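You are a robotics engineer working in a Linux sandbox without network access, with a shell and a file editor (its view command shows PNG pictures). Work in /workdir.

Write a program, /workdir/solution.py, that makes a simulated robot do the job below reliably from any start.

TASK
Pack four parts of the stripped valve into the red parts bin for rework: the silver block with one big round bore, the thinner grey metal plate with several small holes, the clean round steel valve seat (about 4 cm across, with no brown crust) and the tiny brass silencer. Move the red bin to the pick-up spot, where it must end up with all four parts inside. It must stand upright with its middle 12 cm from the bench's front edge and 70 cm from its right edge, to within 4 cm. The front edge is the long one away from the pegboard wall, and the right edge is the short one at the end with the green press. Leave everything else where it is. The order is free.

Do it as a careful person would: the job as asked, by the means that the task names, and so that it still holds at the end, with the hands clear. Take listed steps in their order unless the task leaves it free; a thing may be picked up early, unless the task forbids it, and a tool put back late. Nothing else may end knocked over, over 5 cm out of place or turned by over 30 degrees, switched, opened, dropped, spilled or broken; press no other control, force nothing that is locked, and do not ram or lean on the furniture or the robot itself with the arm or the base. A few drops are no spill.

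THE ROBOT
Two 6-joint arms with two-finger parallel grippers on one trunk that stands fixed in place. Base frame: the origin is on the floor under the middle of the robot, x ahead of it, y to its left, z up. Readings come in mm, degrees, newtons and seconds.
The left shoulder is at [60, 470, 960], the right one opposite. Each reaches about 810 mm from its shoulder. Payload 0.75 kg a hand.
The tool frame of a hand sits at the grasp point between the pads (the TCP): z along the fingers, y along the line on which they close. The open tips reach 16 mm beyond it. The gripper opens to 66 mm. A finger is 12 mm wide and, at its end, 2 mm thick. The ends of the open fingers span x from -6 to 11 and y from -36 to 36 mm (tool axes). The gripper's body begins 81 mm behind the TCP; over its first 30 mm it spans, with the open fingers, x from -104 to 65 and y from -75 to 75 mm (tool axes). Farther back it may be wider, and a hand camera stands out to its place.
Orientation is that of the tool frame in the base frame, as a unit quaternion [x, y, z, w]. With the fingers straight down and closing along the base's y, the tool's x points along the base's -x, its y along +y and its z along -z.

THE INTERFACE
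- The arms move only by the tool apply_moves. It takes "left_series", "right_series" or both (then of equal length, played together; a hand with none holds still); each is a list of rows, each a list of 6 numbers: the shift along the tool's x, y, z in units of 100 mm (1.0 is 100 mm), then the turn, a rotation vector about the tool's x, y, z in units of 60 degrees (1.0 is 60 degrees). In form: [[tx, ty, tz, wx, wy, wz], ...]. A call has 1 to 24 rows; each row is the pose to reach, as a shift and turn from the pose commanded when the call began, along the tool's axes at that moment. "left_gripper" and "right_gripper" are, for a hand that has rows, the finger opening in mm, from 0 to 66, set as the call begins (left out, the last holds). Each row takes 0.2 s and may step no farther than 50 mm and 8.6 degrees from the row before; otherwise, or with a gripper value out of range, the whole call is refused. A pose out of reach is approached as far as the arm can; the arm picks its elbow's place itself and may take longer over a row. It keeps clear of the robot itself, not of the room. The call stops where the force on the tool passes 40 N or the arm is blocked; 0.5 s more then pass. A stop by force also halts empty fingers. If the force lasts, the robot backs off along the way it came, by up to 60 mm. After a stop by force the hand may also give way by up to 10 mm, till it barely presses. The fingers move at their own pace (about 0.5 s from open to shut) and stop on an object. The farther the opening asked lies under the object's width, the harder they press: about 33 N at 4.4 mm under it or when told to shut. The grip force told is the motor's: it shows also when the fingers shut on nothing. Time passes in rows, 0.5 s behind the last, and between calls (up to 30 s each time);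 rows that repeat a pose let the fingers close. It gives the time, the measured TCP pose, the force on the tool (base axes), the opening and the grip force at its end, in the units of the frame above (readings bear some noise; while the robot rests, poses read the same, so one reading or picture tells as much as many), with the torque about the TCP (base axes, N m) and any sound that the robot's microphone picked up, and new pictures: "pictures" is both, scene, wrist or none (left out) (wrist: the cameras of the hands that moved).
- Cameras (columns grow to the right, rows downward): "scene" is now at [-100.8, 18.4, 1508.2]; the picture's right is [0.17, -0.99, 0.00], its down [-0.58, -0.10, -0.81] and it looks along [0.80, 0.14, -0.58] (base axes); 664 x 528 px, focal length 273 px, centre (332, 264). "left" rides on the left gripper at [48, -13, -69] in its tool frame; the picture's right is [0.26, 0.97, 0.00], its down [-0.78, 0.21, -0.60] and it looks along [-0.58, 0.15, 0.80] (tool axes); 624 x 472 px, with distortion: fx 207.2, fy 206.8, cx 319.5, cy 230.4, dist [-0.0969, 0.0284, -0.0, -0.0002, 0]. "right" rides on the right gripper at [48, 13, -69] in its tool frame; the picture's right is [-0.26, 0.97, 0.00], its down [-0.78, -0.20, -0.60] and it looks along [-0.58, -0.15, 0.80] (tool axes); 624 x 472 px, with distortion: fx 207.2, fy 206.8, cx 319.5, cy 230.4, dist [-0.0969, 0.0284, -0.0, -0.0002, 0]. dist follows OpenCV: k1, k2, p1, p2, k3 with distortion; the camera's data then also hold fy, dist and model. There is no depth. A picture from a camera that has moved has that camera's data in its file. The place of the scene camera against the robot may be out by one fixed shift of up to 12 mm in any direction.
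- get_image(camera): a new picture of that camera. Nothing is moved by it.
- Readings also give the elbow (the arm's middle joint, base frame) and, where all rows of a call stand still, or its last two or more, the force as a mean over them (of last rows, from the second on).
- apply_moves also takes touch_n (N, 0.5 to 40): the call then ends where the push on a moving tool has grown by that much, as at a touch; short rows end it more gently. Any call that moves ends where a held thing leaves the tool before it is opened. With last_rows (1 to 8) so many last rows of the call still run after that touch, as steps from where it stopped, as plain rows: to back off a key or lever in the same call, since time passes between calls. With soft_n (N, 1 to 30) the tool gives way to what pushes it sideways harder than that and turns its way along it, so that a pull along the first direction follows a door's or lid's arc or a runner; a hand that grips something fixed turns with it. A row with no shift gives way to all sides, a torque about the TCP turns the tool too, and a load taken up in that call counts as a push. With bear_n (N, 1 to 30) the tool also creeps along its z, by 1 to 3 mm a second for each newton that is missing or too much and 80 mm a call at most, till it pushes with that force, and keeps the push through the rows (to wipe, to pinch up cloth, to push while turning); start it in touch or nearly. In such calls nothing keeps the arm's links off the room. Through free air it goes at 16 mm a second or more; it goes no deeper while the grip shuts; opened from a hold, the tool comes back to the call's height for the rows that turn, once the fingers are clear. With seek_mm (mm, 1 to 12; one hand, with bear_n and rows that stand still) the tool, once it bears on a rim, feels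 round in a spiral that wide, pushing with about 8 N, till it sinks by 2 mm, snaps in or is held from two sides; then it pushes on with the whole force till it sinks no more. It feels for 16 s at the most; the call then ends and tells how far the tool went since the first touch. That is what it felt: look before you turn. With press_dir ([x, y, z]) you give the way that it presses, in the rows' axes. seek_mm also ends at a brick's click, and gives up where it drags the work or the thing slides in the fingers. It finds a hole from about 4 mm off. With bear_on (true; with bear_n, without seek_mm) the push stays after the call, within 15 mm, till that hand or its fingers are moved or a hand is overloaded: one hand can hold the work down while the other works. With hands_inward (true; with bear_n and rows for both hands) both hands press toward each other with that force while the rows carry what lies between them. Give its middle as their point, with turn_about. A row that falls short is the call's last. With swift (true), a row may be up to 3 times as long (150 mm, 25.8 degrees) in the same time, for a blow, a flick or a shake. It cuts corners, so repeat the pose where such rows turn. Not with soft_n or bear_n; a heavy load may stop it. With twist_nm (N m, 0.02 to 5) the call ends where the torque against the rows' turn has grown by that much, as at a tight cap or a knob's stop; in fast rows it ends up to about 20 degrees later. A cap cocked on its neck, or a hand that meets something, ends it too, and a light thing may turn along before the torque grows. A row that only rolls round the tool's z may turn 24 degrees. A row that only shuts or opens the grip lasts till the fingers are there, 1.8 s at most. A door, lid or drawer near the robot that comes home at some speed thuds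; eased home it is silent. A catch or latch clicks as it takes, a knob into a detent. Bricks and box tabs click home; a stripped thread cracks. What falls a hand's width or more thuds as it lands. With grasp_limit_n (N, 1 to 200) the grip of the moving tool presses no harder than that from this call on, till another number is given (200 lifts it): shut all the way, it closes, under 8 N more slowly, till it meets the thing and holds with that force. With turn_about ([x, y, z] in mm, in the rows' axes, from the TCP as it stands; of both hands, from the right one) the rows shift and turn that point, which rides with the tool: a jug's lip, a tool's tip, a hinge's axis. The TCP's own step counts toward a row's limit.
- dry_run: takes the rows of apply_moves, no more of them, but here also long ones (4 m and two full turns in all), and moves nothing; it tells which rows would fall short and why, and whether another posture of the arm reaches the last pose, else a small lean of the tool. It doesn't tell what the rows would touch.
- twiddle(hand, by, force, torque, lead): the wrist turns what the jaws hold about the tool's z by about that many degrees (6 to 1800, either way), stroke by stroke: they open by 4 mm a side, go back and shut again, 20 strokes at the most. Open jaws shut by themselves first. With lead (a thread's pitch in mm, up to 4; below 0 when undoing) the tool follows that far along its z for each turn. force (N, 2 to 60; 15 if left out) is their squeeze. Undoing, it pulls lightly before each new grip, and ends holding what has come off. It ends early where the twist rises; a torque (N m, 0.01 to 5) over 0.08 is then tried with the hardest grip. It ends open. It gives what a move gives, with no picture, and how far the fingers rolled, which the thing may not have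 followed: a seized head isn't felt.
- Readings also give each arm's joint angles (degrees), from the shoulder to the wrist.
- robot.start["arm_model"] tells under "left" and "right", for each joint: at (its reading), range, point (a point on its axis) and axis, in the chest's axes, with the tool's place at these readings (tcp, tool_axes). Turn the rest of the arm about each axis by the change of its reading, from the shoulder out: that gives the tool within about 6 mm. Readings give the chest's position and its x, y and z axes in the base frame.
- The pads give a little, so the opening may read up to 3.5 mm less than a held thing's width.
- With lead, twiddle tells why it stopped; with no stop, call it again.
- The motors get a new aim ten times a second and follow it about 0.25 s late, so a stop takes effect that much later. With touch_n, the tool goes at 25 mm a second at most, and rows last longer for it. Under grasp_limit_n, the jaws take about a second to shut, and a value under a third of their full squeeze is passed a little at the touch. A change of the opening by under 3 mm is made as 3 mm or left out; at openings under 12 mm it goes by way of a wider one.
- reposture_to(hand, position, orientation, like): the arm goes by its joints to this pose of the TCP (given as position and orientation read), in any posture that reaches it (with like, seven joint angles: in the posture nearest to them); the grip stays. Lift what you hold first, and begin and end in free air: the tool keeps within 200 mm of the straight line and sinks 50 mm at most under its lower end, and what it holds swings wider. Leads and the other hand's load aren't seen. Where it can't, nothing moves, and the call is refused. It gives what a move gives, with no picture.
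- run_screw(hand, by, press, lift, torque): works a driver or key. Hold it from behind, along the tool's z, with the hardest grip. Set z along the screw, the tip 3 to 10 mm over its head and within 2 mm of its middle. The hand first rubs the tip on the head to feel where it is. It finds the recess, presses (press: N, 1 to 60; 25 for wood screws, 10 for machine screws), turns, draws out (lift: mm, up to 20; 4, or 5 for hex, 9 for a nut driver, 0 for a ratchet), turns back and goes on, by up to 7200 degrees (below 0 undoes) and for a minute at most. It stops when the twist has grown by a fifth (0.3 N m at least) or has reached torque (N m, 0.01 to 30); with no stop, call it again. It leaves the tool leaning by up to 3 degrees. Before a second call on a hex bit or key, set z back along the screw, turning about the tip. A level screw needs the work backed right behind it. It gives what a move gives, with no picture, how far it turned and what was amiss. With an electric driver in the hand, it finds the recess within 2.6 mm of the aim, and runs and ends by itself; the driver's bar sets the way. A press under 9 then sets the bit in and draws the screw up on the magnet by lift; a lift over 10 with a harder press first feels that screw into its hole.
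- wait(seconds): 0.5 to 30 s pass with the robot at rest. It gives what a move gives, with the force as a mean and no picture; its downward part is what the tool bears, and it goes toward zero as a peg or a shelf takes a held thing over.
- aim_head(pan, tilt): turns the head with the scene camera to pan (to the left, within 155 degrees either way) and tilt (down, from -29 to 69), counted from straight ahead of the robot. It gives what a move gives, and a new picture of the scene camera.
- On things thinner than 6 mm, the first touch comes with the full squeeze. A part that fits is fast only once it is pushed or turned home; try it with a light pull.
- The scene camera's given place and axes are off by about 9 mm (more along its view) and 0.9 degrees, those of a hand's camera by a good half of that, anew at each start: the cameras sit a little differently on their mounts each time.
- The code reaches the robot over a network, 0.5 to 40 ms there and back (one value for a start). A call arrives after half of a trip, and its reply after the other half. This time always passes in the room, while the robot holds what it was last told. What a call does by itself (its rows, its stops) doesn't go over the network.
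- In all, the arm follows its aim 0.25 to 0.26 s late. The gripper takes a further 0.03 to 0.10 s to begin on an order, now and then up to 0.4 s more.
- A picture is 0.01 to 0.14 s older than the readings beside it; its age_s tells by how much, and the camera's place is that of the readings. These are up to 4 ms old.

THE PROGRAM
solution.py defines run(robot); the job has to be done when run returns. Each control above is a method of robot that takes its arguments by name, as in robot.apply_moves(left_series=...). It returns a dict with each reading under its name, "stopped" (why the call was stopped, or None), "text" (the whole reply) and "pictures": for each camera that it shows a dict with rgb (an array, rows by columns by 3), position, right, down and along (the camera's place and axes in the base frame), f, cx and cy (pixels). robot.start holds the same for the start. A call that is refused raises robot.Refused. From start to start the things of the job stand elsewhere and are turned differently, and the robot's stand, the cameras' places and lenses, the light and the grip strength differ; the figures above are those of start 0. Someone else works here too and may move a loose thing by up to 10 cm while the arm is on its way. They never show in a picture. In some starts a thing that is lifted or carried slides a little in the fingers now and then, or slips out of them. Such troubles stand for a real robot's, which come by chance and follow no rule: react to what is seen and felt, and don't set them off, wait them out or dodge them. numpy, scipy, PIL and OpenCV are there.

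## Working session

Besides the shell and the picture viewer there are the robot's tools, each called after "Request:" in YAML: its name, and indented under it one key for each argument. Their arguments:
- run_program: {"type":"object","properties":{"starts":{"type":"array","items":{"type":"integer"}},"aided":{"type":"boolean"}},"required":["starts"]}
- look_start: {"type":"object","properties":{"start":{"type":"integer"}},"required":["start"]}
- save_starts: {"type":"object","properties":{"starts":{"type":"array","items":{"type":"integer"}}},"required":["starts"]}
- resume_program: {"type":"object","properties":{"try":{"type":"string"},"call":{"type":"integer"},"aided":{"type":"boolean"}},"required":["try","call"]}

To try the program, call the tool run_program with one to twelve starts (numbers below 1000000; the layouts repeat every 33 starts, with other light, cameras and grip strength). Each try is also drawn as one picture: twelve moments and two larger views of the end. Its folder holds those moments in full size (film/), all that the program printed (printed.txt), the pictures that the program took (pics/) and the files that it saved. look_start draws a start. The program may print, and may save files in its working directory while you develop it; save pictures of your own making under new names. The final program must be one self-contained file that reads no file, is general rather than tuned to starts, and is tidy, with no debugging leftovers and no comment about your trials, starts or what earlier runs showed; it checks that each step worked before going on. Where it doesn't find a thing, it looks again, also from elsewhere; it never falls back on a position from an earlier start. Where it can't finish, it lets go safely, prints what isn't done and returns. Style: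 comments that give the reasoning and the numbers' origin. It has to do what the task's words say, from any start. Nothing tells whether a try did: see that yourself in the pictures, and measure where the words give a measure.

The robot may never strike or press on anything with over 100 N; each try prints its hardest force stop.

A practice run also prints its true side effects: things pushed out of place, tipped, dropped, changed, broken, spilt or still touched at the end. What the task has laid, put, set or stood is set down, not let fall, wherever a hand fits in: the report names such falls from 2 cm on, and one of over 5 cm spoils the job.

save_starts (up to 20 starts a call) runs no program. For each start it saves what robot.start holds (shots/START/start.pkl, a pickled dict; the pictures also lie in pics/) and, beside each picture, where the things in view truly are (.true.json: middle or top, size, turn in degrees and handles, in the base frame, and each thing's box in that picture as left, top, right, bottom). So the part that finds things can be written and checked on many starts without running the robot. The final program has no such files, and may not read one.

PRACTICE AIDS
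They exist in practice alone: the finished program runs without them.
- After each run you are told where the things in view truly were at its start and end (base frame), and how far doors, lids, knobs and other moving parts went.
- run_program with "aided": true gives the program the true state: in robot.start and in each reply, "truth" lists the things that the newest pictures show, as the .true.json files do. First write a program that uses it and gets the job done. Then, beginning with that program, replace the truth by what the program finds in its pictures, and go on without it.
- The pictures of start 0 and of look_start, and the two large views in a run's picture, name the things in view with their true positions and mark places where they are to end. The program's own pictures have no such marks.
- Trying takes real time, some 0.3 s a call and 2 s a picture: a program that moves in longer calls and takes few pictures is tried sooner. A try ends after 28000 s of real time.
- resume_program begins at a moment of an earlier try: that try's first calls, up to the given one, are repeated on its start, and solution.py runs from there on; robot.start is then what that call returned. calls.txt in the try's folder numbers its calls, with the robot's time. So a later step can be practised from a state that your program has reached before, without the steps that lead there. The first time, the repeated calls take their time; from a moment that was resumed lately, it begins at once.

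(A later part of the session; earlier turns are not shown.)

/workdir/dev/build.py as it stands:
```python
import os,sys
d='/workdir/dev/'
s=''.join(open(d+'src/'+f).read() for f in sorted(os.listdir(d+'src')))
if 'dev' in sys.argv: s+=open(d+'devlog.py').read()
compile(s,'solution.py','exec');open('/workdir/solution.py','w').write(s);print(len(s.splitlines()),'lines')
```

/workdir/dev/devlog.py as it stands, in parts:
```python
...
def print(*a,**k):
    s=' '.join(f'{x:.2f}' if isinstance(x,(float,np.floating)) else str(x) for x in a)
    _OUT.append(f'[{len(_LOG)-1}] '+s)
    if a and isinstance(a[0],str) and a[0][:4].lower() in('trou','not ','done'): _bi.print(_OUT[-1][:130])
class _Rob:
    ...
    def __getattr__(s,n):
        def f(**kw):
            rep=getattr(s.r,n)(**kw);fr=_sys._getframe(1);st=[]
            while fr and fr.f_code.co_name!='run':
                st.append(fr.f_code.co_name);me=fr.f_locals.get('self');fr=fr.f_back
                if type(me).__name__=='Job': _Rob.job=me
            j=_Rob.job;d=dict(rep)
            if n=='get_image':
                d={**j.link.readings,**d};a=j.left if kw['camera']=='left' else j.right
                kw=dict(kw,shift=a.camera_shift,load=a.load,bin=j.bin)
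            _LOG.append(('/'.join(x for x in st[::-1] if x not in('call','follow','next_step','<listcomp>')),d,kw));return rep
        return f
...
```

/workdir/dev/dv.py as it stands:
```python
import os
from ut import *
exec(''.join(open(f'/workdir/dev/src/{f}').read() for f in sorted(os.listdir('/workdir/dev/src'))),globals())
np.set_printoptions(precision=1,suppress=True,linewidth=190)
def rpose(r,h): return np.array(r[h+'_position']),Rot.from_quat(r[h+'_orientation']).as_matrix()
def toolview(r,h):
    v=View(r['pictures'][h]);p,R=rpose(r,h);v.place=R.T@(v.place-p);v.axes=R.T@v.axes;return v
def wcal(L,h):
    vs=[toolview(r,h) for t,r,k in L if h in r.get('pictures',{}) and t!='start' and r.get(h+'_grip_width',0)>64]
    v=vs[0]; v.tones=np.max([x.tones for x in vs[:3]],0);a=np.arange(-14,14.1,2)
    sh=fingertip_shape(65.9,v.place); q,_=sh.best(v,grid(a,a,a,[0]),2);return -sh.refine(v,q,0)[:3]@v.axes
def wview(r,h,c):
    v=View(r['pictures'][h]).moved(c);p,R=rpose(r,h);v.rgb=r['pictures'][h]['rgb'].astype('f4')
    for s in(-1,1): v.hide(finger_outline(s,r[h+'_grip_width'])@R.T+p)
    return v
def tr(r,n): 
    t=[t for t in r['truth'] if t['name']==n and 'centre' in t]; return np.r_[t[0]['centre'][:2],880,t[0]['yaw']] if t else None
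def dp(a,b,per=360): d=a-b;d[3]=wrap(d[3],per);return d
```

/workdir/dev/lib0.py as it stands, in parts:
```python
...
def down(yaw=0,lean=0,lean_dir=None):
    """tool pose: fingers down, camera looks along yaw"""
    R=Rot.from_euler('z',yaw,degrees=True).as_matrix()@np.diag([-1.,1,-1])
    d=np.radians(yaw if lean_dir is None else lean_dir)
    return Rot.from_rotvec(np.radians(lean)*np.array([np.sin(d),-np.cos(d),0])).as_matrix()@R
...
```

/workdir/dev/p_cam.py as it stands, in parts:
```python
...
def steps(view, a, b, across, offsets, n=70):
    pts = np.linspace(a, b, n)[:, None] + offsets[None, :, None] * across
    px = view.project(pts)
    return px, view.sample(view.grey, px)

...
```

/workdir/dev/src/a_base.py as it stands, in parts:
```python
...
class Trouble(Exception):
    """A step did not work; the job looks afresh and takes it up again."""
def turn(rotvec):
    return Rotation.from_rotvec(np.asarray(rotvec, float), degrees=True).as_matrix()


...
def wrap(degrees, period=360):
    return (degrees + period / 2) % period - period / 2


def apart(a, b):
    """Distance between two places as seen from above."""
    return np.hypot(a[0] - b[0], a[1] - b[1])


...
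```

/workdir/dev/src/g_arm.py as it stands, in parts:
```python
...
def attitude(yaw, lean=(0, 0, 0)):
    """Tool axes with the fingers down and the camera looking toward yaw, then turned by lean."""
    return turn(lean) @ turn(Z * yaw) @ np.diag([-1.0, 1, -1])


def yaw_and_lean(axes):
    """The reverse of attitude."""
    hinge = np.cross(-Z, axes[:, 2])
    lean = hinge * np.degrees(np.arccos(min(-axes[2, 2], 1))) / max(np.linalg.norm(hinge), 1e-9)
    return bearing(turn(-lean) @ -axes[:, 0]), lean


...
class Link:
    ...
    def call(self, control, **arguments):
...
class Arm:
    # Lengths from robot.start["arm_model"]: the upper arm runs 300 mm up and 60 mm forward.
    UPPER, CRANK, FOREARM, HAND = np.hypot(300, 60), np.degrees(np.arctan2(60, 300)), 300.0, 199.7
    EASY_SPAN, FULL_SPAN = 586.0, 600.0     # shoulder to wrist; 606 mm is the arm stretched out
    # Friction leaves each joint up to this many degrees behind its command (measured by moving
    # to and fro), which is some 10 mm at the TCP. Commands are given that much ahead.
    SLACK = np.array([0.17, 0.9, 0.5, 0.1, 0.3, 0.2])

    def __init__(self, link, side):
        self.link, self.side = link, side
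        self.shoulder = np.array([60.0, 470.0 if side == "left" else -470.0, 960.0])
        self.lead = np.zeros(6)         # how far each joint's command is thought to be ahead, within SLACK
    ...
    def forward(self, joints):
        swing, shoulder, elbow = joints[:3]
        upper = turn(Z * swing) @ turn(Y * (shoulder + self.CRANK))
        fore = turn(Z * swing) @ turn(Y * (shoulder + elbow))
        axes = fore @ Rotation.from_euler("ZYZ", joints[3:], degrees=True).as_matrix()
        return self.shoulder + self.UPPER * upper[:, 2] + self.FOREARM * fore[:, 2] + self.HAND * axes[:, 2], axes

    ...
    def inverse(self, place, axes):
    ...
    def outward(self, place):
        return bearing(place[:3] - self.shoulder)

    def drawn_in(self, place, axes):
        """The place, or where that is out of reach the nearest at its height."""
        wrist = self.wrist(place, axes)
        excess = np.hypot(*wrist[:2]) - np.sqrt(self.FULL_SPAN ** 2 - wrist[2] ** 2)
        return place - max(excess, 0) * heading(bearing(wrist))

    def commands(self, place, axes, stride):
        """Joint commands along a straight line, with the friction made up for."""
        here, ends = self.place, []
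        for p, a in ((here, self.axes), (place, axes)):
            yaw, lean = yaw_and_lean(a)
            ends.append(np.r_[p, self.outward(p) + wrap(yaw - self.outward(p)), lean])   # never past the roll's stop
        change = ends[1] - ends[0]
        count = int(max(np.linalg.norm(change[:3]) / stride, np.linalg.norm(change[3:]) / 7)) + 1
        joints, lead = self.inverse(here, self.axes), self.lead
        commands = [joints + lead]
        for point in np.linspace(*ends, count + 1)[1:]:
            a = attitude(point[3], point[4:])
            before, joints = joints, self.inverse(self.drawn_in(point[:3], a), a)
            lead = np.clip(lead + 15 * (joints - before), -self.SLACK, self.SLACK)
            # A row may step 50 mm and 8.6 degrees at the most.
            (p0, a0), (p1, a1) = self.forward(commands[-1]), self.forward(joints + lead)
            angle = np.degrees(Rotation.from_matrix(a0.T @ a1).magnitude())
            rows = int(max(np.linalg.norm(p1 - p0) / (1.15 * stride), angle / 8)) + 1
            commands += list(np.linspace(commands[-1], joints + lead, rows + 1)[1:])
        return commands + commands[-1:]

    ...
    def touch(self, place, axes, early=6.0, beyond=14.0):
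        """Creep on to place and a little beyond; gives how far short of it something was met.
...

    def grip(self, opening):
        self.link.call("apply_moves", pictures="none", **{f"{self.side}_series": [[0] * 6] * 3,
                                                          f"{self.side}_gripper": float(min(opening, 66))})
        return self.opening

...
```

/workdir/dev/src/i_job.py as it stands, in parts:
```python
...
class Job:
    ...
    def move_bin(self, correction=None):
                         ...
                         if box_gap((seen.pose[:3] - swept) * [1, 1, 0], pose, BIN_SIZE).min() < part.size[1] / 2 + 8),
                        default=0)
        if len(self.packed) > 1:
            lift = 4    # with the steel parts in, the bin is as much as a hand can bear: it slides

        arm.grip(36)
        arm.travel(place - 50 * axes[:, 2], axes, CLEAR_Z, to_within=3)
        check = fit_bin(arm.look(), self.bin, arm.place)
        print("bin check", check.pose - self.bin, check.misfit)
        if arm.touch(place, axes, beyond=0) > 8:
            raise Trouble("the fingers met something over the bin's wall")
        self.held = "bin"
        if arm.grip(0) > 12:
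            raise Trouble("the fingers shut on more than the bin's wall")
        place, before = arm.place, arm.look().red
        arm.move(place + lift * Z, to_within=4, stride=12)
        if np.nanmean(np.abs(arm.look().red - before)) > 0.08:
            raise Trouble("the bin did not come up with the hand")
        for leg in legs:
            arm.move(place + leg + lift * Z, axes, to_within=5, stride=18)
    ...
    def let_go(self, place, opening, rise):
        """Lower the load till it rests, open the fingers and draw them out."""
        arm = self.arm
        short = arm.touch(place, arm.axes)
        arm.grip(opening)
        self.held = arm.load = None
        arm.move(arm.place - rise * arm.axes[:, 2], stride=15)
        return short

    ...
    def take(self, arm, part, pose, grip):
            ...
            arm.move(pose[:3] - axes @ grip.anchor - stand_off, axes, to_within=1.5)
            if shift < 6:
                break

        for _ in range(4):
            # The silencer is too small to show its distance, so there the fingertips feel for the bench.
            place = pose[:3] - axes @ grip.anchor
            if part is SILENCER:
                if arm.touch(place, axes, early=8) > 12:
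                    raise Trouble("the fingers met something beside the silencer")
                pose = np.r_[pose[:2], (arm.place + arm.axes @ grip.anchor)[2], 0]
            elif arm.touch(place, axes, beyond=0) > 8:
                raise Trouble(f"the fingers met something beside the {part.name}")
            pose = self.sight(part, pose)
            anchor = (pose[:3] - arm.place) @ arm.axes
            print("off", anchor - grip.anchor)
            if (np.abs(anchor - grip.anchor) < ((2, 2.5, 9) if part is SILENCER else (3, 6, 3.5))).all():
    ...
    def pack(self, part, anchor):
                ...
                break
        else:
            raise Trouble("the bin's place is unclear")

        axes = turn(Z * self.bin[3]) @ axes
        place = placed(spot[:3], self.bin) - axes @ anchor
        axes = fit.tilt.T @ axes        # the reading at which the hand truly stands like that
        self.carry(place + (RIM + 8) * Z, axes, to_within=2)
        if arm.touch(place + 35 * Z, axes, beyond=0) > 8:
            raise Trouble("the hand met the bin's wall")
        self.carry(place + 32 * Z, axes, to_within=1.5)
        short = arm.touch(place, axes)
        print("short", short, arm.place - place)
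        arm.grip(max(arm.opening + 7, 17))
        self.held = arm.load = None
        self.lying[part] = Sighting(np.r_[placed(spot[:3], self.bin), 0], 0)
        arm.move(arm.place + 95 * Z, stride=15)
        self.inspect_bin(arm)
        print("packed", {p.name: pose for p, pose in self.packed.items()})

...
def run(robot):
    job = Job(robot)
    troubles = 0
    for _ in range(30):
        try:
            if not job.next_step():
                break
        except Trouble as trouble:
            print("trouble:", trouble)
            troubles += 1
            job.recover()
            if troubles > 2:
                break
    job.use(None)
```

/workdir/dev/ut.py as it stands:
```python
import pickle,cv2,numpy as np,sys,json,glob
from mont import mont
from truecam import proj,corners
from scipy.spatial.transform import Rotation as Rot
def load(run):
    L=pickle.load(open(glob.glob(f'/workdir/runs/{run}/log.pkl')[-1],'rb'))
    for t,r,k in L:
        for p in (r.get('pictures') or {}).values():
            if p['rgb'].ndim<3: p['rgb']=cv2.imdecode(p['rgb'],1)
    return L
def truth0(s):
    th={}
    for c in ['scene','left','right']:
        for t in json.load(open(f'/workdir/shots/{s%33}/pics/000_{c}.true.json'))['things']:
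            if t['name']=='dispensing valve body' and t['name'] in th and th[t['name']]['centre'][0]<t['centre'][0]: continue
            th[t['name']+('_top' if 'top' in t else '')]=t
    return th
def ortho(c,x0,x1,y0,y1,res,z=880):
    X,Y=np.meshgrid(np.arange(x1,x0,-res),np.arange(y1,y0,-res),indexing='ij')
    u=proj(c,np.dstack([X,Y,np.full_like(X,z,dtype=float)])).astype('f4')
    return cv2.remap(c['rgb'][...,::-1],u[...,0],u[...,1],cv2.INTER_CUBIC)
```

```bash
cd /workdir/dev && cat > t_lead.py <<'E'
from dv import *
np.set_printoptions(precision=2,suppress=True,linewidth=190,floatmode='fixed',sign=' ')
L=load(sys.argv[1]);h=sys.argv[2]
class Lk: pass
arm=Arm(Lk(),h)
p,R=rpose(L[0][1],h);prev=arm.inverse(p,R)
for i,(t,r,k) in enumerate(L):
    s=k.get(h+'_series')
    if not s: continue
    q,Q=rpose(r,h);j=arm.inverse(q,Q)
    row=np.array(s[-1]);
    c0=arm.inverse(p,R)
    p,R=p+R@row[:3]*100,R@turn(row[3:]*60)
    if r['stopped']: print('   STOP',r['text'][:300].replace('\n',' '));p,R=q,Q
    c=arm.inverse(p,R)
    print(i,t[-22:].rjust(22),'dq',(j-prev)[[0,1,2,4]],'dc',(c-c0)[[0,1,2,4]],'lead',(c-j)[[0,1,2,4]],'q',j[[1,2]].round(),len(s))
    prev=j
E
python t_lead.py 009_start9 right
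```

```text
2 sure_bench/travel/move dq [-1.47  6.67  1.46 -8.78] dc [-1.60  7.22  1.10 -8.85] lead [-0.14  0.55 -0.37 -0.07] q [ 22.00  54.00] 9
6 h/use/park/travel/move dq [-115.79  -38.64   36.82    3.01] dc [-114.23  -39.43   36.21    2.79] lead [ 1.42 -0.24 -0.97 -0.29] q [-16.00  91.00] 19
18 ch/inspect/travel/move dq [113.75  45.17 -44.04  -4.86] dc [112.60  45.82 -42.97  -4.92] lead [ 0.27  0.41  0.10 -0.35] q [ 29.00  47.00] 20
19 ch/inspect/travel/move dq [ 0.32 -0.04  0.54 -0.71] dc [ 0.30 -1.80  1.01 -0.75] lead [ 0.25 -1.36  0.57 -0.40] q [ 29.00  47.00] 2
20 ch/inspect/travel/move dq [-0.06 -1.01  0.08 -0.05] dc [-0.14 -1.37  0.03 -0.04] lead [ 0.17 -1.72  0.51 -0.39] q [ 28.00  47.00] 2
22 ch/inspect/travel/move dq [-11.54   1.46  -1.00 -13.14] dc [-11.95   3.32  -1.26 -13.61] lead [-0.24  0.14  0.25 -0.85] q [ 29.00  46.00] 5
24 in/inspect/travel/move dq [11.31 -3.80  5.85  1.74] dc [11.78 -5.09  5.24  3.25] lead [ 0.24 -1.16 -0.36  0.66] q [ 25.00  52.00] 5
26          move_bin/grip dq [ 0.04  0.15 -0.39  0.81] dc [ 0.00  0.00  0.00  0.00] lead [ 0.19 -1.31  0.03 -0.15] q [ 25.00  52.00] 3
27   move_bin/travel/move dq [-7.01  9.18 -8.01  8.58] dc [-7.32 10.77 -8.00  8.33] lead [-0.12  0.29  0.04 -0.40] q [ 35.00  44.00] 9
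28   move_bin/travel/move dq [-0.02 -0.72  7.40 -6.18] dc [ 0.34 -2.58  7.65 -6.16] lead [ 0.24 -1.57  0.29 -0.38] q [ 34.00  51.00] 2
29   move_bin/travel/move dq [-0.02 -0.03 -0.10  0.05] dc [ 0.10 -0.13 -0.98  0.59] lead [ 0.35 -1.66 -0.59  0.16] q [ 34.00  51.00] 2
30   move_bin/travel/move dq [ 0.17 -0.07 -0.42  0.17] dc [ 0.11 -0.09 -0.44  0.23] lead [ 0.30 -1.68 -0.62  0.23] q [ 34.00  51.00] 2
   STOP t: 55.0 left_position: [195.6, 683.7, 1142.4] left_orientation: [-0.425, 0.905, -0.019, -0.005] left_force: [-1.9, -1.3, -2.3] left_ft_torque: [0.33, -0.23, 0.0] left_grip_width: 66.0 left_gripper_force: 0.1 left_joint angles: [-58.8, -17.1, 0.0, 92.0, 1.5, 106.6, -8.1] left_elbow: [44.0, 443.0, 126
32         move_bin/touch dq [ 0.11 -0.03  0.09 -0.31] dc [-0.19  1.65  0.71 -0.54] lead [ 0.00  0.00  0.00  0.00] q [ 34.00  51.00] 16
33           recover/move dq [-0.06  1.27 -6.85  6.06] dc [ 0.00  2.05 -7.37  6.01] lead [ 0.06  0.79 -0.53 -0.04] q [ 35.00  44.00] 3
34 in/inspect/travel/move dq [ 5.26 -7.13  4.75 -7.03] dc [ 5.50 -9.36  5.75 -7.48] lead [ 0.30 -1.44  0.47 -0.50] q [ 28.00  49.00] 9
35 spect_bin/inspect/grip dq [ 0.00  0.00  0.00  0.00] dc [ 0.00  0.00  0.00  0.00] lead [ 0.30 -1.44  0.47 -0.50] q [ 28.00  49.00] 3
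37 in/inspect/travel/move dq [-1.44 -2.48  1.10 12.42] dc [-1.85 -2.25  1.10 13.00] lead [-0.11 -1.22  0.47  0.08] q [ 25.00  50.00] 3
39          move_bin/grip dq [-0.10 -0.06  0.04  0.23] dc [ 0.00  0.00  0.00  0.00] lead [-0.01 -1.15  0.43 -0.15] q [ 25.00  50.00] 3
40   move_bin/travel/move dq [ -7.15 -12.69  28.90 -18.79] dc [ -7.19 -12.38  28.72 -19.03] lead [-0.04 -0.85  0.24 -0.38] q [ 13.00  79.00] 8
41   move_bin/travel/move dq [-0.16  0.24  4.22 -4.44] dc [ 0.05  2.20  4.07 -4.46] lead [ 0.17  1.10  0.09 -0.40] q [ 13.00  83.00] 2
42   move_bin/travel/move dq [ 0.06  0.78 -0.37  0.22] dc [ 0.29  0.59 -1.01  0.61] lead [ 0.40  0.91 -0.55 -0.02] q [ 14.00  83.00] 2
44         move_bin/touch dq [ 0.63  1.93  6.93 -9.05] dc [ 0.36  2.16  7.57 -9.20] lead [ 0.13  1.13  0.09 -0.17] q [ 16.00  90.00] 12
45          move_bin/grip dq [ 0.03  0.11  0.03  0.10] dc [ 0.00  0.00  0.00  0.00] lead [ 0.09  1.02  0.07 -0.27] q [ 16.00  90.00] 3
47          move_bin/move dq [-0.01 -0.63 -2.60  3.55] dc [ 0.00 -2.80 -3.61  4.00] lead [ 0.11 -1.15 -0.95  0.17] q [ 15.00  87.00] 5
48          move_bin/move dq [ 0.03 -0.05 -0.84  0.72] dc [ 0.24 -0.35 -0.28  0.30] lead [ 0.32 -1.45 -0.39 -0.25] q [ 15.00  86.00] 2
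50          move_bin/move dq [-0.04 -0.35  0.34 -0.23] dc [-0.40 -0.40  1.16 -0.69] lead [-0.05 -1.51  0.43 -0.71] q [ 15.00  86.00] 2
51          move_bin/move dq [-18.80 -18.34  23.62  -5.12] dc [-18.70 -17.43  23.40  -5.01] lead [ 0.06 -0.59  0.22 -0.60] q [ -4.00 110.00] 10
   STOP t: 83.3 left_position: [195.7, 684.0, 1141.5] left_orientation: [-0.425, 0.905, -0.018, -0.004] left_force: [1.4, 0.9, 1.6] left_ft_torque: [-0.06, 0.14, 0.05] left_grip_width: 66.0 left_gripper_force: 0.0 left_joint angles: [-58.8, -17.1, 0.0, 92.2, 1.6, 106.5, -8.1] left_elbow: [44.1, 442.9, 1264.
52  move_bin/let_go/touch dq [-0.64  1.37  3.69 -5.68] dc [-0.70  1.96  3.47 -5.08] lead [ 0.00  0.00  0.00  0.00] q [ -2.00 114.00] 11
53   move_bin/let_go/grip dq [ 0.05  0.01 -0.02  0.84] dc [ 0.00  0.00  0.00  0.00] lead [-0.05 -0.01  0.02 -0.84] q [ -2.00 114.00] 3
54   move_bin/let_go/move dq [-0.67 -2.70 -6.84  9.59] dc [-0.77 -4.04 -6.87  9.82] lead [-0.14 -1.34 -0.01 -0.61] q [ -5.00 107.00] 6
55 in/inspect/travel/move dq [-0.01 -0.87 -4.54  5.12] dc [ 0.01 -0.92 -4.56  5.22] lead [-0.13 -1.38 -0.03 -0.51] q [ -6.00 102.00] 2
56 in/inspect/travel/move dq [ 11.86   6.51 -16.98  12.27] dc [ 12.06   8.00 -16.85  12.31] lead [ 0.07  0.10  0.09 -0.47] q [  1.00  85.00] 6
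57 spect_bin/inspect/grip dq [-0.06  0.04 -0.03  0.06] dc [ 0.00  0.00  0.00  0.00] lead [ 0.13  0.06  0.13 -0.53] q [  1.00  85.00] 3
59 ch/inspect/travel/move dq [ -3.16  25.84 -31.77  -6.06] dc [ -3.46  25.38 -30.90  -7.16] lead [-0.17 -0.41  0.99 -1.63] q [ 27.00  54.00] 6
61        fetch/take/grip dq [-0.04  0.05 -0.11 -0.22] dc [ 0.00  0.00  0.00  0.00] lead [-0.14 -0.45  1.11 -1.41] q [ 27.00  53.00] 3
62 fetch/take/travel/move dq [ -0.07  19.36 -30.21  22.52] dc [ -0.05  17.98 -26.96  21.53] lead [-0.12 -1.83  4.35 -2.40] q [ 46.00  23.00] 5
63 fetch/take/travel/move dq [ -0.02   3.70  16.45 -17.44] dc [  0.02   4.93  14.15 -16.71] lead [-0.08 -0.61  2.05 -1.68] q [ 50.00  40.00] 6
64 fetch/take/travel/move dq [-0.03 -0.07  0.18 -0.52] dc [ 0.26 -1.90 -0.41 -0.45] lead [ 0.21 -2.44  1.46 -1.61] q [ 50.00  40.00] 2
65 fetch/take/travel/move dq [ 0.07 -1.19 -0.22  0.39] dc [ 0.07 -1.77 -0.23  0.53] lead [ 0.22 -3.02  1.44 -1.47] q [ 48.00  40.00] 2
66 fetch/take/travel/move dq [-0.04 -0.94  0.27 -0.82] dc [-0.34 -0.51  0.03 -0.61] lead [-0.09 -2.59  1.20 -1.26] q [ 48.00  40.00] 2
68        fetch/take/move dq [ 0.16  1.19 -2.67  1.43] dc [ 0.56  3.62 -3.69  2.20] lead [ 0.31 -0.16  0.18 -0.49] q [ 49.00  37.00] 2
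69        fetch/take/move dq [ 0.01  1.48 -2.01  1.61] dc [ 0.07  1.11 -1.09  0.80] lead [ 0.37 -0.53  1.11 -1.30] q [ 50.00  35.00] 2
   STOP t: 105.5 left_position: [195.7, 684.0, 1141.6] left_orientation: [-0.426, 0.905, -0.018, -0.003] left_force: [0.6, 0.5, 0.6] left_ft_torque: [-0.02, 0.06, 0.0] left_grip_width: 66.0 left_gripper_force: 0.1 left_joint angles: [-58.9, -17.1, 0.0, 92.2, 1.6, 106.4, -8.1] left_elbow: [44.1, 442.9, 1264.
70       fetch/take/touch dq [ 0.03 -0.06  0.11 -0.25] dc [-0.33  0.47 -1.00  1.05] lead [ 0.00  0.00  0.00  0.00] q [ 50.00  35.00] 16
71           recover/move dq [ 0.14 -8.24 -3.27 11.20] dc [ 0.00 -7.01 -8.47 14.38] lead [-0.14  1.23 -5.20  3.17] q [ 42.00  32.00] 10
72 ch/inspect/travel/move dq [ -0.02 -17.48  22.62 -18.47] dc [ -0.31 -18.78  25.96 -20.33] lead [-0.43 -0.06 -1.86  1.31] q [ 24.00  55.00] 5
73 ch/inspect/travel/move dq [-0.11 -0.01 -0.29 -0.47] dc [-0.24  1.80 -1.01 -0.01] lead [-0.56  1.75 -2.58  1.77] q [ 24.00  54.00] 2
74 ch/inspect/travel/move dq [-0.03  1.09  0.51  0.41] dc [-0.12  1.61  1.14  0.54] lead [-0.66  2.27 -1.95  1.90] q [ 25.00  55.00] 2
75     fetch/inspect/grip dq [ 0.00  0.03 -0.03  0.04] dc [ 0.00  0.00  0.00  0.00] lead [-0.66  2.25 -1.93  1.87] q [ 26.00  55.00] 3
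77        fetch/take/grip dq [ 0.01 -0.08  0.13 -0.16] dc [ 0.00  0.00  0.00  0.00] lead [-0.67  2.33 -2.05  2.03] q [ 25.00  55.00] 3
78 fetch/take/travel/move dq [ -0.42  19.17 -29.09  21.94] dc [ -0.14  20.93 -33.04  23.84] lead [-0.39  4.09 -6.00  3.93] q [ 45.00  26.00] 5
79 fetch/take/travel/move dq [  0.03   3.58  13.99 -16.55] dc [  0.39   1.15  19.19 -19.50] lead [-0.02  1.66 -0.80  0.98] q [ 48.00  40.00] 6
80 fetch/take/travel/move dq [ 0.12 -0.08  0.71 -0.63] dc [ 0.18 -1.73  0.02 -0.28] lead [ 0.04  0.02 -1.49  1.33] q [ 48.00  41.00] 2
81 fetch/take/travel/move dq [ 0.13  0.06 -0.17  0.11] dc [ 0.07 -0.28 -1.13  0.66] lead [-0.02 -0.32 -2.45  1.88] q [ 48.00  40.00] 2
82 fetch/take/travel/move dq [ 0.01 -0.23 -0.78  0.50] dc [-0.34 -0.36 -0.47  0.22] lead [-0.37 -0.46 -2.14  1.60] q [ 48.00  40.00] 2
84        fetch/take/move dq [ 0.19  0.72 -2.36  0.83] dc [ 0.46  3.95 -4.41  2.08] lead [-0.09  2.77 -4.19  2.86] q [ 49.00  37.00] 2
85        fetch/take/move dq [-0.05  1.56 -1.95  1.10] dc [-0.34  1.43 -1.65  0.94] lead [-0.38  2.64 -3.90  2.70] q [ 50.00  35.00] 2
   STOP t: 124.3 left_position: [195.7, 684.0, 1141.7] left_orientation: [-0.426, 0.905, -0.018, -0.003] left_force: [0.5, 1.0, -0.2] left_ft_torque: [-0.02, 0.01, 0.03] left_grip_width: 66.0 left_gripper_force: 0.0 left_joint angles: [-58.9, -17.1, 0.0, 92.2, 1.7, 106.4, -8.1] left_elbow: [44.1, 442.9, 126
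86       fetch/take/touch dq [-0.08 -0.04  0.22 -0.48] dc [ 0.30 -2.68  4.11 -3.17] lead [ 0.00  0.00  0.00  0.00] q [ 50.00  36.00] 16
87           recover/move dq [-0.05 -5.92 -8.13 14.25] dc [-0.00 -7.04 -8.71 14.65] lead [ 0.05 -1.12 -0.58  0.40] q [ 44.00  27.00] 11
88   use/park/travel/move dq [-94.42 -61.15  64.59  -1.59] dc [-92.07 -59.99  63.58  -1.59] lead [ 2.40  0.04 -1.60  0.40] q [-17.00  92.00] 19
```

```bash
cd /workdir/dev && python - <<'E'
s=open('src/g_arm.py').read()
a=s.index('    def commands(self');b=s.index('    def grip(self')
new='''    def send(self, rows, **options):
        stopped = self.link.call("apply_moves", pictures="none", **options,
                                 **{f"{self.side}_series": np.array(rows, float).tolist()})["stopped"]
        if stopped:
            self.lead = np.zeros(6)     # a stop sets the command back to where the tool is
            raise Trouble(stopped)

    def glide(self, place, axes, stride):
        """One straight move, stride mm to a row, with each joint's friction made up for."""
        ends = []
        for p, a in ((self.place, self.axes), (place, axes)):
            yaw, lean = yaw_and_lean(a)
            ends.append(np.r_[p, self.outward(p) + wrap(yaw - self.outward(p)), lean])   # never past the roll's stop
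        change = ends[1] - ends[0]
        count = int(max(np.linalg.norm(change[:3]) / stride, np.linalg.norm(change[3:]) / 7)) + 1
        joints = self.inverse(self.place, self.axes)
        commands = [joints + self.lead]
        for point in np.linspace(*ends, count + 1)[1:]:
            a = attitude(point[3], point[4:])
            before, joints = joints, self.inverse(self.drawn_in(point[:3], a), a)
            self.lead = np.clip(self.lead + 15 * (joints - before), -self.SLACK, self.SLACK)
            # A row may step 50 mm and 8.6 degrees at the most.
            (p0, a0), (p1, a1) = self.forward(commands[-1]), self.forward(joints + self.lead)
            angle = np.degrees(Rotation.from_matrix(a0.T @ a1).magnitude())
            rows = int(max(np.linalg.norm(p1 - p0) / (1.15 * stride), angle / 8)) + 1
            commands += list(np.linspace(commands[-1], joints + self.lead, rows + 1)[1:])
        poses = [self.forward(command) for command in commands + commands[-1:]]
        for first in range(1, len(poses), 24):
            origin, frame = poses[first - 1]
            self.send([np.r_[(p - origin) @ frame / 100, Rotation.from_matrix(frame.T @ a).as_rotvec(True) / 60]
                       for p, a in poses[first:first + 24]])

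    def move(self, place, axes=None, to_within=8.0, stride=35):
        """Go straight to a pose, and close in on it up to three more times."""
        axes = self.axes if axes is None else axes
        place = self.drawn_in(np.asarray(place, float), axes)
        if self.place[2] - place[2] > 40:   # a long descent may end 10 mm off, a short one doesn't
            self.glide(place + (self.place - place) * 20 / (self.place[2] - place[2]), axes, stride)
        for _ in range(4):
            self.glide(place, axes, stride)
            if np.linalg.norm(self.place - place) < to_within:
                break

    def travel(self, place, axes, height, to_within=8.0):
        """Up to a height at which nothing is in the way, across, and down."""
        if apart(place, self.place) > 30 or np.abs(axes - self.axes).max() > 0.15:
            if self.place[2] < height - 10:
                self.move(np.r_[self.place[:2], height], to_within=15)
            if place[2] < height - 10:
                self.move(np.r_[place[:2], height], axes, to_within=15)
        self.move(place, axes, to_within)

    def creep(self, place, axes, beyond=0.0):
        """Feel forward to place, or that much beyond it; gives how far short of it the tool ends.

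        The force reading jumps by 20 N with the joints' friction, so a touch is told by the tool
        staying behind its steps. The arm is a spring of about 0.8 N/mm: 10 mm behind is 8 N.
        """
        way = (place - self.place) / np.linalg.norm(place - self.place)
        end, behind = place + beyond * way, 0.0
        for _ in range(40):
            left, before = (end - self.place) @ way, self.place
            if left < 1 or behind > 10:
                break
            step = min(left, 6)
            self.glide(end - (left - step) * way, axes, 8)
            gain = (self.place - before) @ way
            behind = behind + step - gain if gain < step / 2 else 0.0
        if behind > 10:
            self.send([np.r_[-behind * way @ self.axes / 100, 0, 0, 0]])    # ease off the push
        return (place - self.place) @ way

'''
s=s[:a]+new+s[b:]
s=s.replace('''        self.link.call("apply_moves", pictures="none", **{f"{self.side}_series": [[0] * 6] * 3,
                                                          f"{self.side}_gripper": float(min(opening, 66))})
''','''        self.send(np.zeros((3, 6)), **{f"{self.side}_gripper": float(min(opening, 66))})
''')
s=s.replace("586.0, 600.0","586.0, 596.0")
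open('src/g_arm.py','w').write(s)
s=open('src/i_job.py').read()
s=s.replace("arm.touch(place, axes, beyond=0)","arm.creep(place, axes)").replace("arm.touch(place, arm.axes)","arm.creep(place, arm.axes, 20)")
s=s.replace("arm.touch(place, axes, early=8)","arm.creep(place, axes, 20)").replace("arm.touch(place + 35 * Z, axes, beyond=0)","arm.creep(place + 35 * Z, axes)").replace("arm.touch(place, axes)","arm.creep(place, axes, 20)")
s=s.replace('''        print("bin check", check.pose - self.bin, check.misfit)
''','''        print("bin check", check.pose - self.bin, check.misfit)
        if check.misfit > 0.15 or apart(check.pose, self.bin) > 10:
            raise Trouble("the bin is no longer under the hand")
''')
s=s.replace("troubles > 2","troubles > 4")
open('src/i_job.py','w').write(s)
s=open('devlog.py').read()
s=s.replace("('call','follow',","('call','send','glide',")
open('devlog.py','w').write(s)
E
grep -n touch src/*.py; python build.py dev
```

```text
src/g_arm.py:156:        The force reading jumps by 20 N with the joints' friction, so a touch is told by the tool
1219 lines
```

Request:
run_program:
  starts: [9]
  aided: true

```text
start 9: the program ran to its end; ended at 1058 s after 936 calls; force stops 0; side effects: none; picture: runs/010_start9/film.png
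truly, at the start (base frame, mm): valve seat middle [491.0, 166.0, 899.0], turned 16.0 degrees; rework bin top [379.0, 0.0, 884.0], turned -82.0 degrees; cylinder block middle [341.0, 114.0, 894.0], turned -97.0 degrees; manifold plate middle [401.0, 227.0, 888.0], turned -145.0 degrees; rework bin middle [379.0, 0.0, 920.0], turned -82.0 degrees; workbench top top [580.0, 100.0, 880.0], turned -90.0 degrees; dust cap middle [555.0, -205.0, 948.0], turned -86.0 degrees; dispensing valve body middle [554.0, -205.0, 916.0], turned -86.0 degrees; gland nut middle [603.0, 214.0, 891.0], turned to 0.0 degrees (shut 0.0, open 360.0); coil connector middle [609.0, 237.0, 891.0], turned -88.0 degrees; grease brush middle [600.0, 335.0, 883.0], turned 2.0 degrees; solenoid valve middle [665.0, 233.0, 891.0], turned -88.0 degrees; dust cap middle [650.0, -210.0, 948.0], turned -97.0 degrees
truly, at the end (base frame, mm): valve seat middle [491.0, 166.0, 899.0], turned 16.0 degrees; rework bin top [337.0, -241.0, 884.0], turned -83.0 degrees; cylinder block middle [341.0, 114.0, 894.0], turned -97.0 degrees; manifold plate middle [301.0, 2.0, 888.0], turned -174.0 degrees; rework bin middle [337.0, -241.0, 920.0], turned -83.0 degrees; workbench top top [580.0, 100.0, 880.0], turned -90.0 degrees; test record slip middle [325.0, -766.0, 881.0], its own corners [[275.0, -732.0, 880.0], [275.0, -800.0, 880.0], [375.0, -800.0, 880.0], [375.0, -732.0, 880.0]], 100% lying open; test record slip middle [329.0, -838.0, 881.0], its own corners [[279.0, -804.0, 880.0], [279.0, -872.0, 880.0], [379.0, -872.0, 880.0], [379.0, -804.0, 880.0]], 100% lying open; blue rag middle [379.0, -593.0, 881.0], its own corners [[241.0, -476.0, 881.0], [257.0, -714.0, 881.0], [500.0, -702.0, 881.0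], [485.0, -464.0, 882.0]], 100% lying open; test record slip middle [325.0, -910.0, 881.0], its own corners [[275.0, -876.0, 880.0], [275.0, -944.0, 881.0], [375.0, -944.0, 880.0], [375.0, -876.0, 880.0]], 100% lying open; ink pad middle [435.0, -795.0, 886.0], turned -88.0 degrees; rubber stamp middle [440.0, -895.0, 918.0], turned -90.0 degrees; parts scale tare button middle [529.0, 705.0, 899.0], slid to -0.0 (shut 0.0, open 2.0); stem guide block middle [545.0, -730.0, 895.0], turned -82.0 degrees; solenoid coil middle [540.0, 575.0, 895.0], turned -80.0 degrees; stem guide block middle [540.0, -815.0, 895.0], turned -96.0 degrees
truly, parts that move: gland nut turns from 0 (shut) to 360 (open) degrees: 0 at the start, 0 to 0 on the way, 0 at the end; vice jaw slides from 0 (shut) to 80 (open) mm: 0 at the start, 0 to 0 on the way, 0 at the end; bronze bush slides from 0 (shut) to 10 (open) mm: 0 at the start, 0 to 0 on the way, 0 at the end; parts scale tare button slides from 0 (shut) to 2 (open) mm: -0 at the start, -0 to -0 on the way, -0 at the end; coil tester switch turns from -25 (shut) to 25 (open) degrees: -25 at the start, -25 to -25 on the way, -25 at the end; vice screw bar turns from 0 (shut) to 200 (open) degrees: 0 at the start, 0 to 0 on the way, 0 at the end; tester power switch turns from -25 (shut) to 25 (open) degrees: -25 at the start, -25 to -25 on the way, -25 at the end; clamp pad slides from 0 (shut) to 3 (open) mm: -0 at the start, -0 to -0 on the way, -0 at the end
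```

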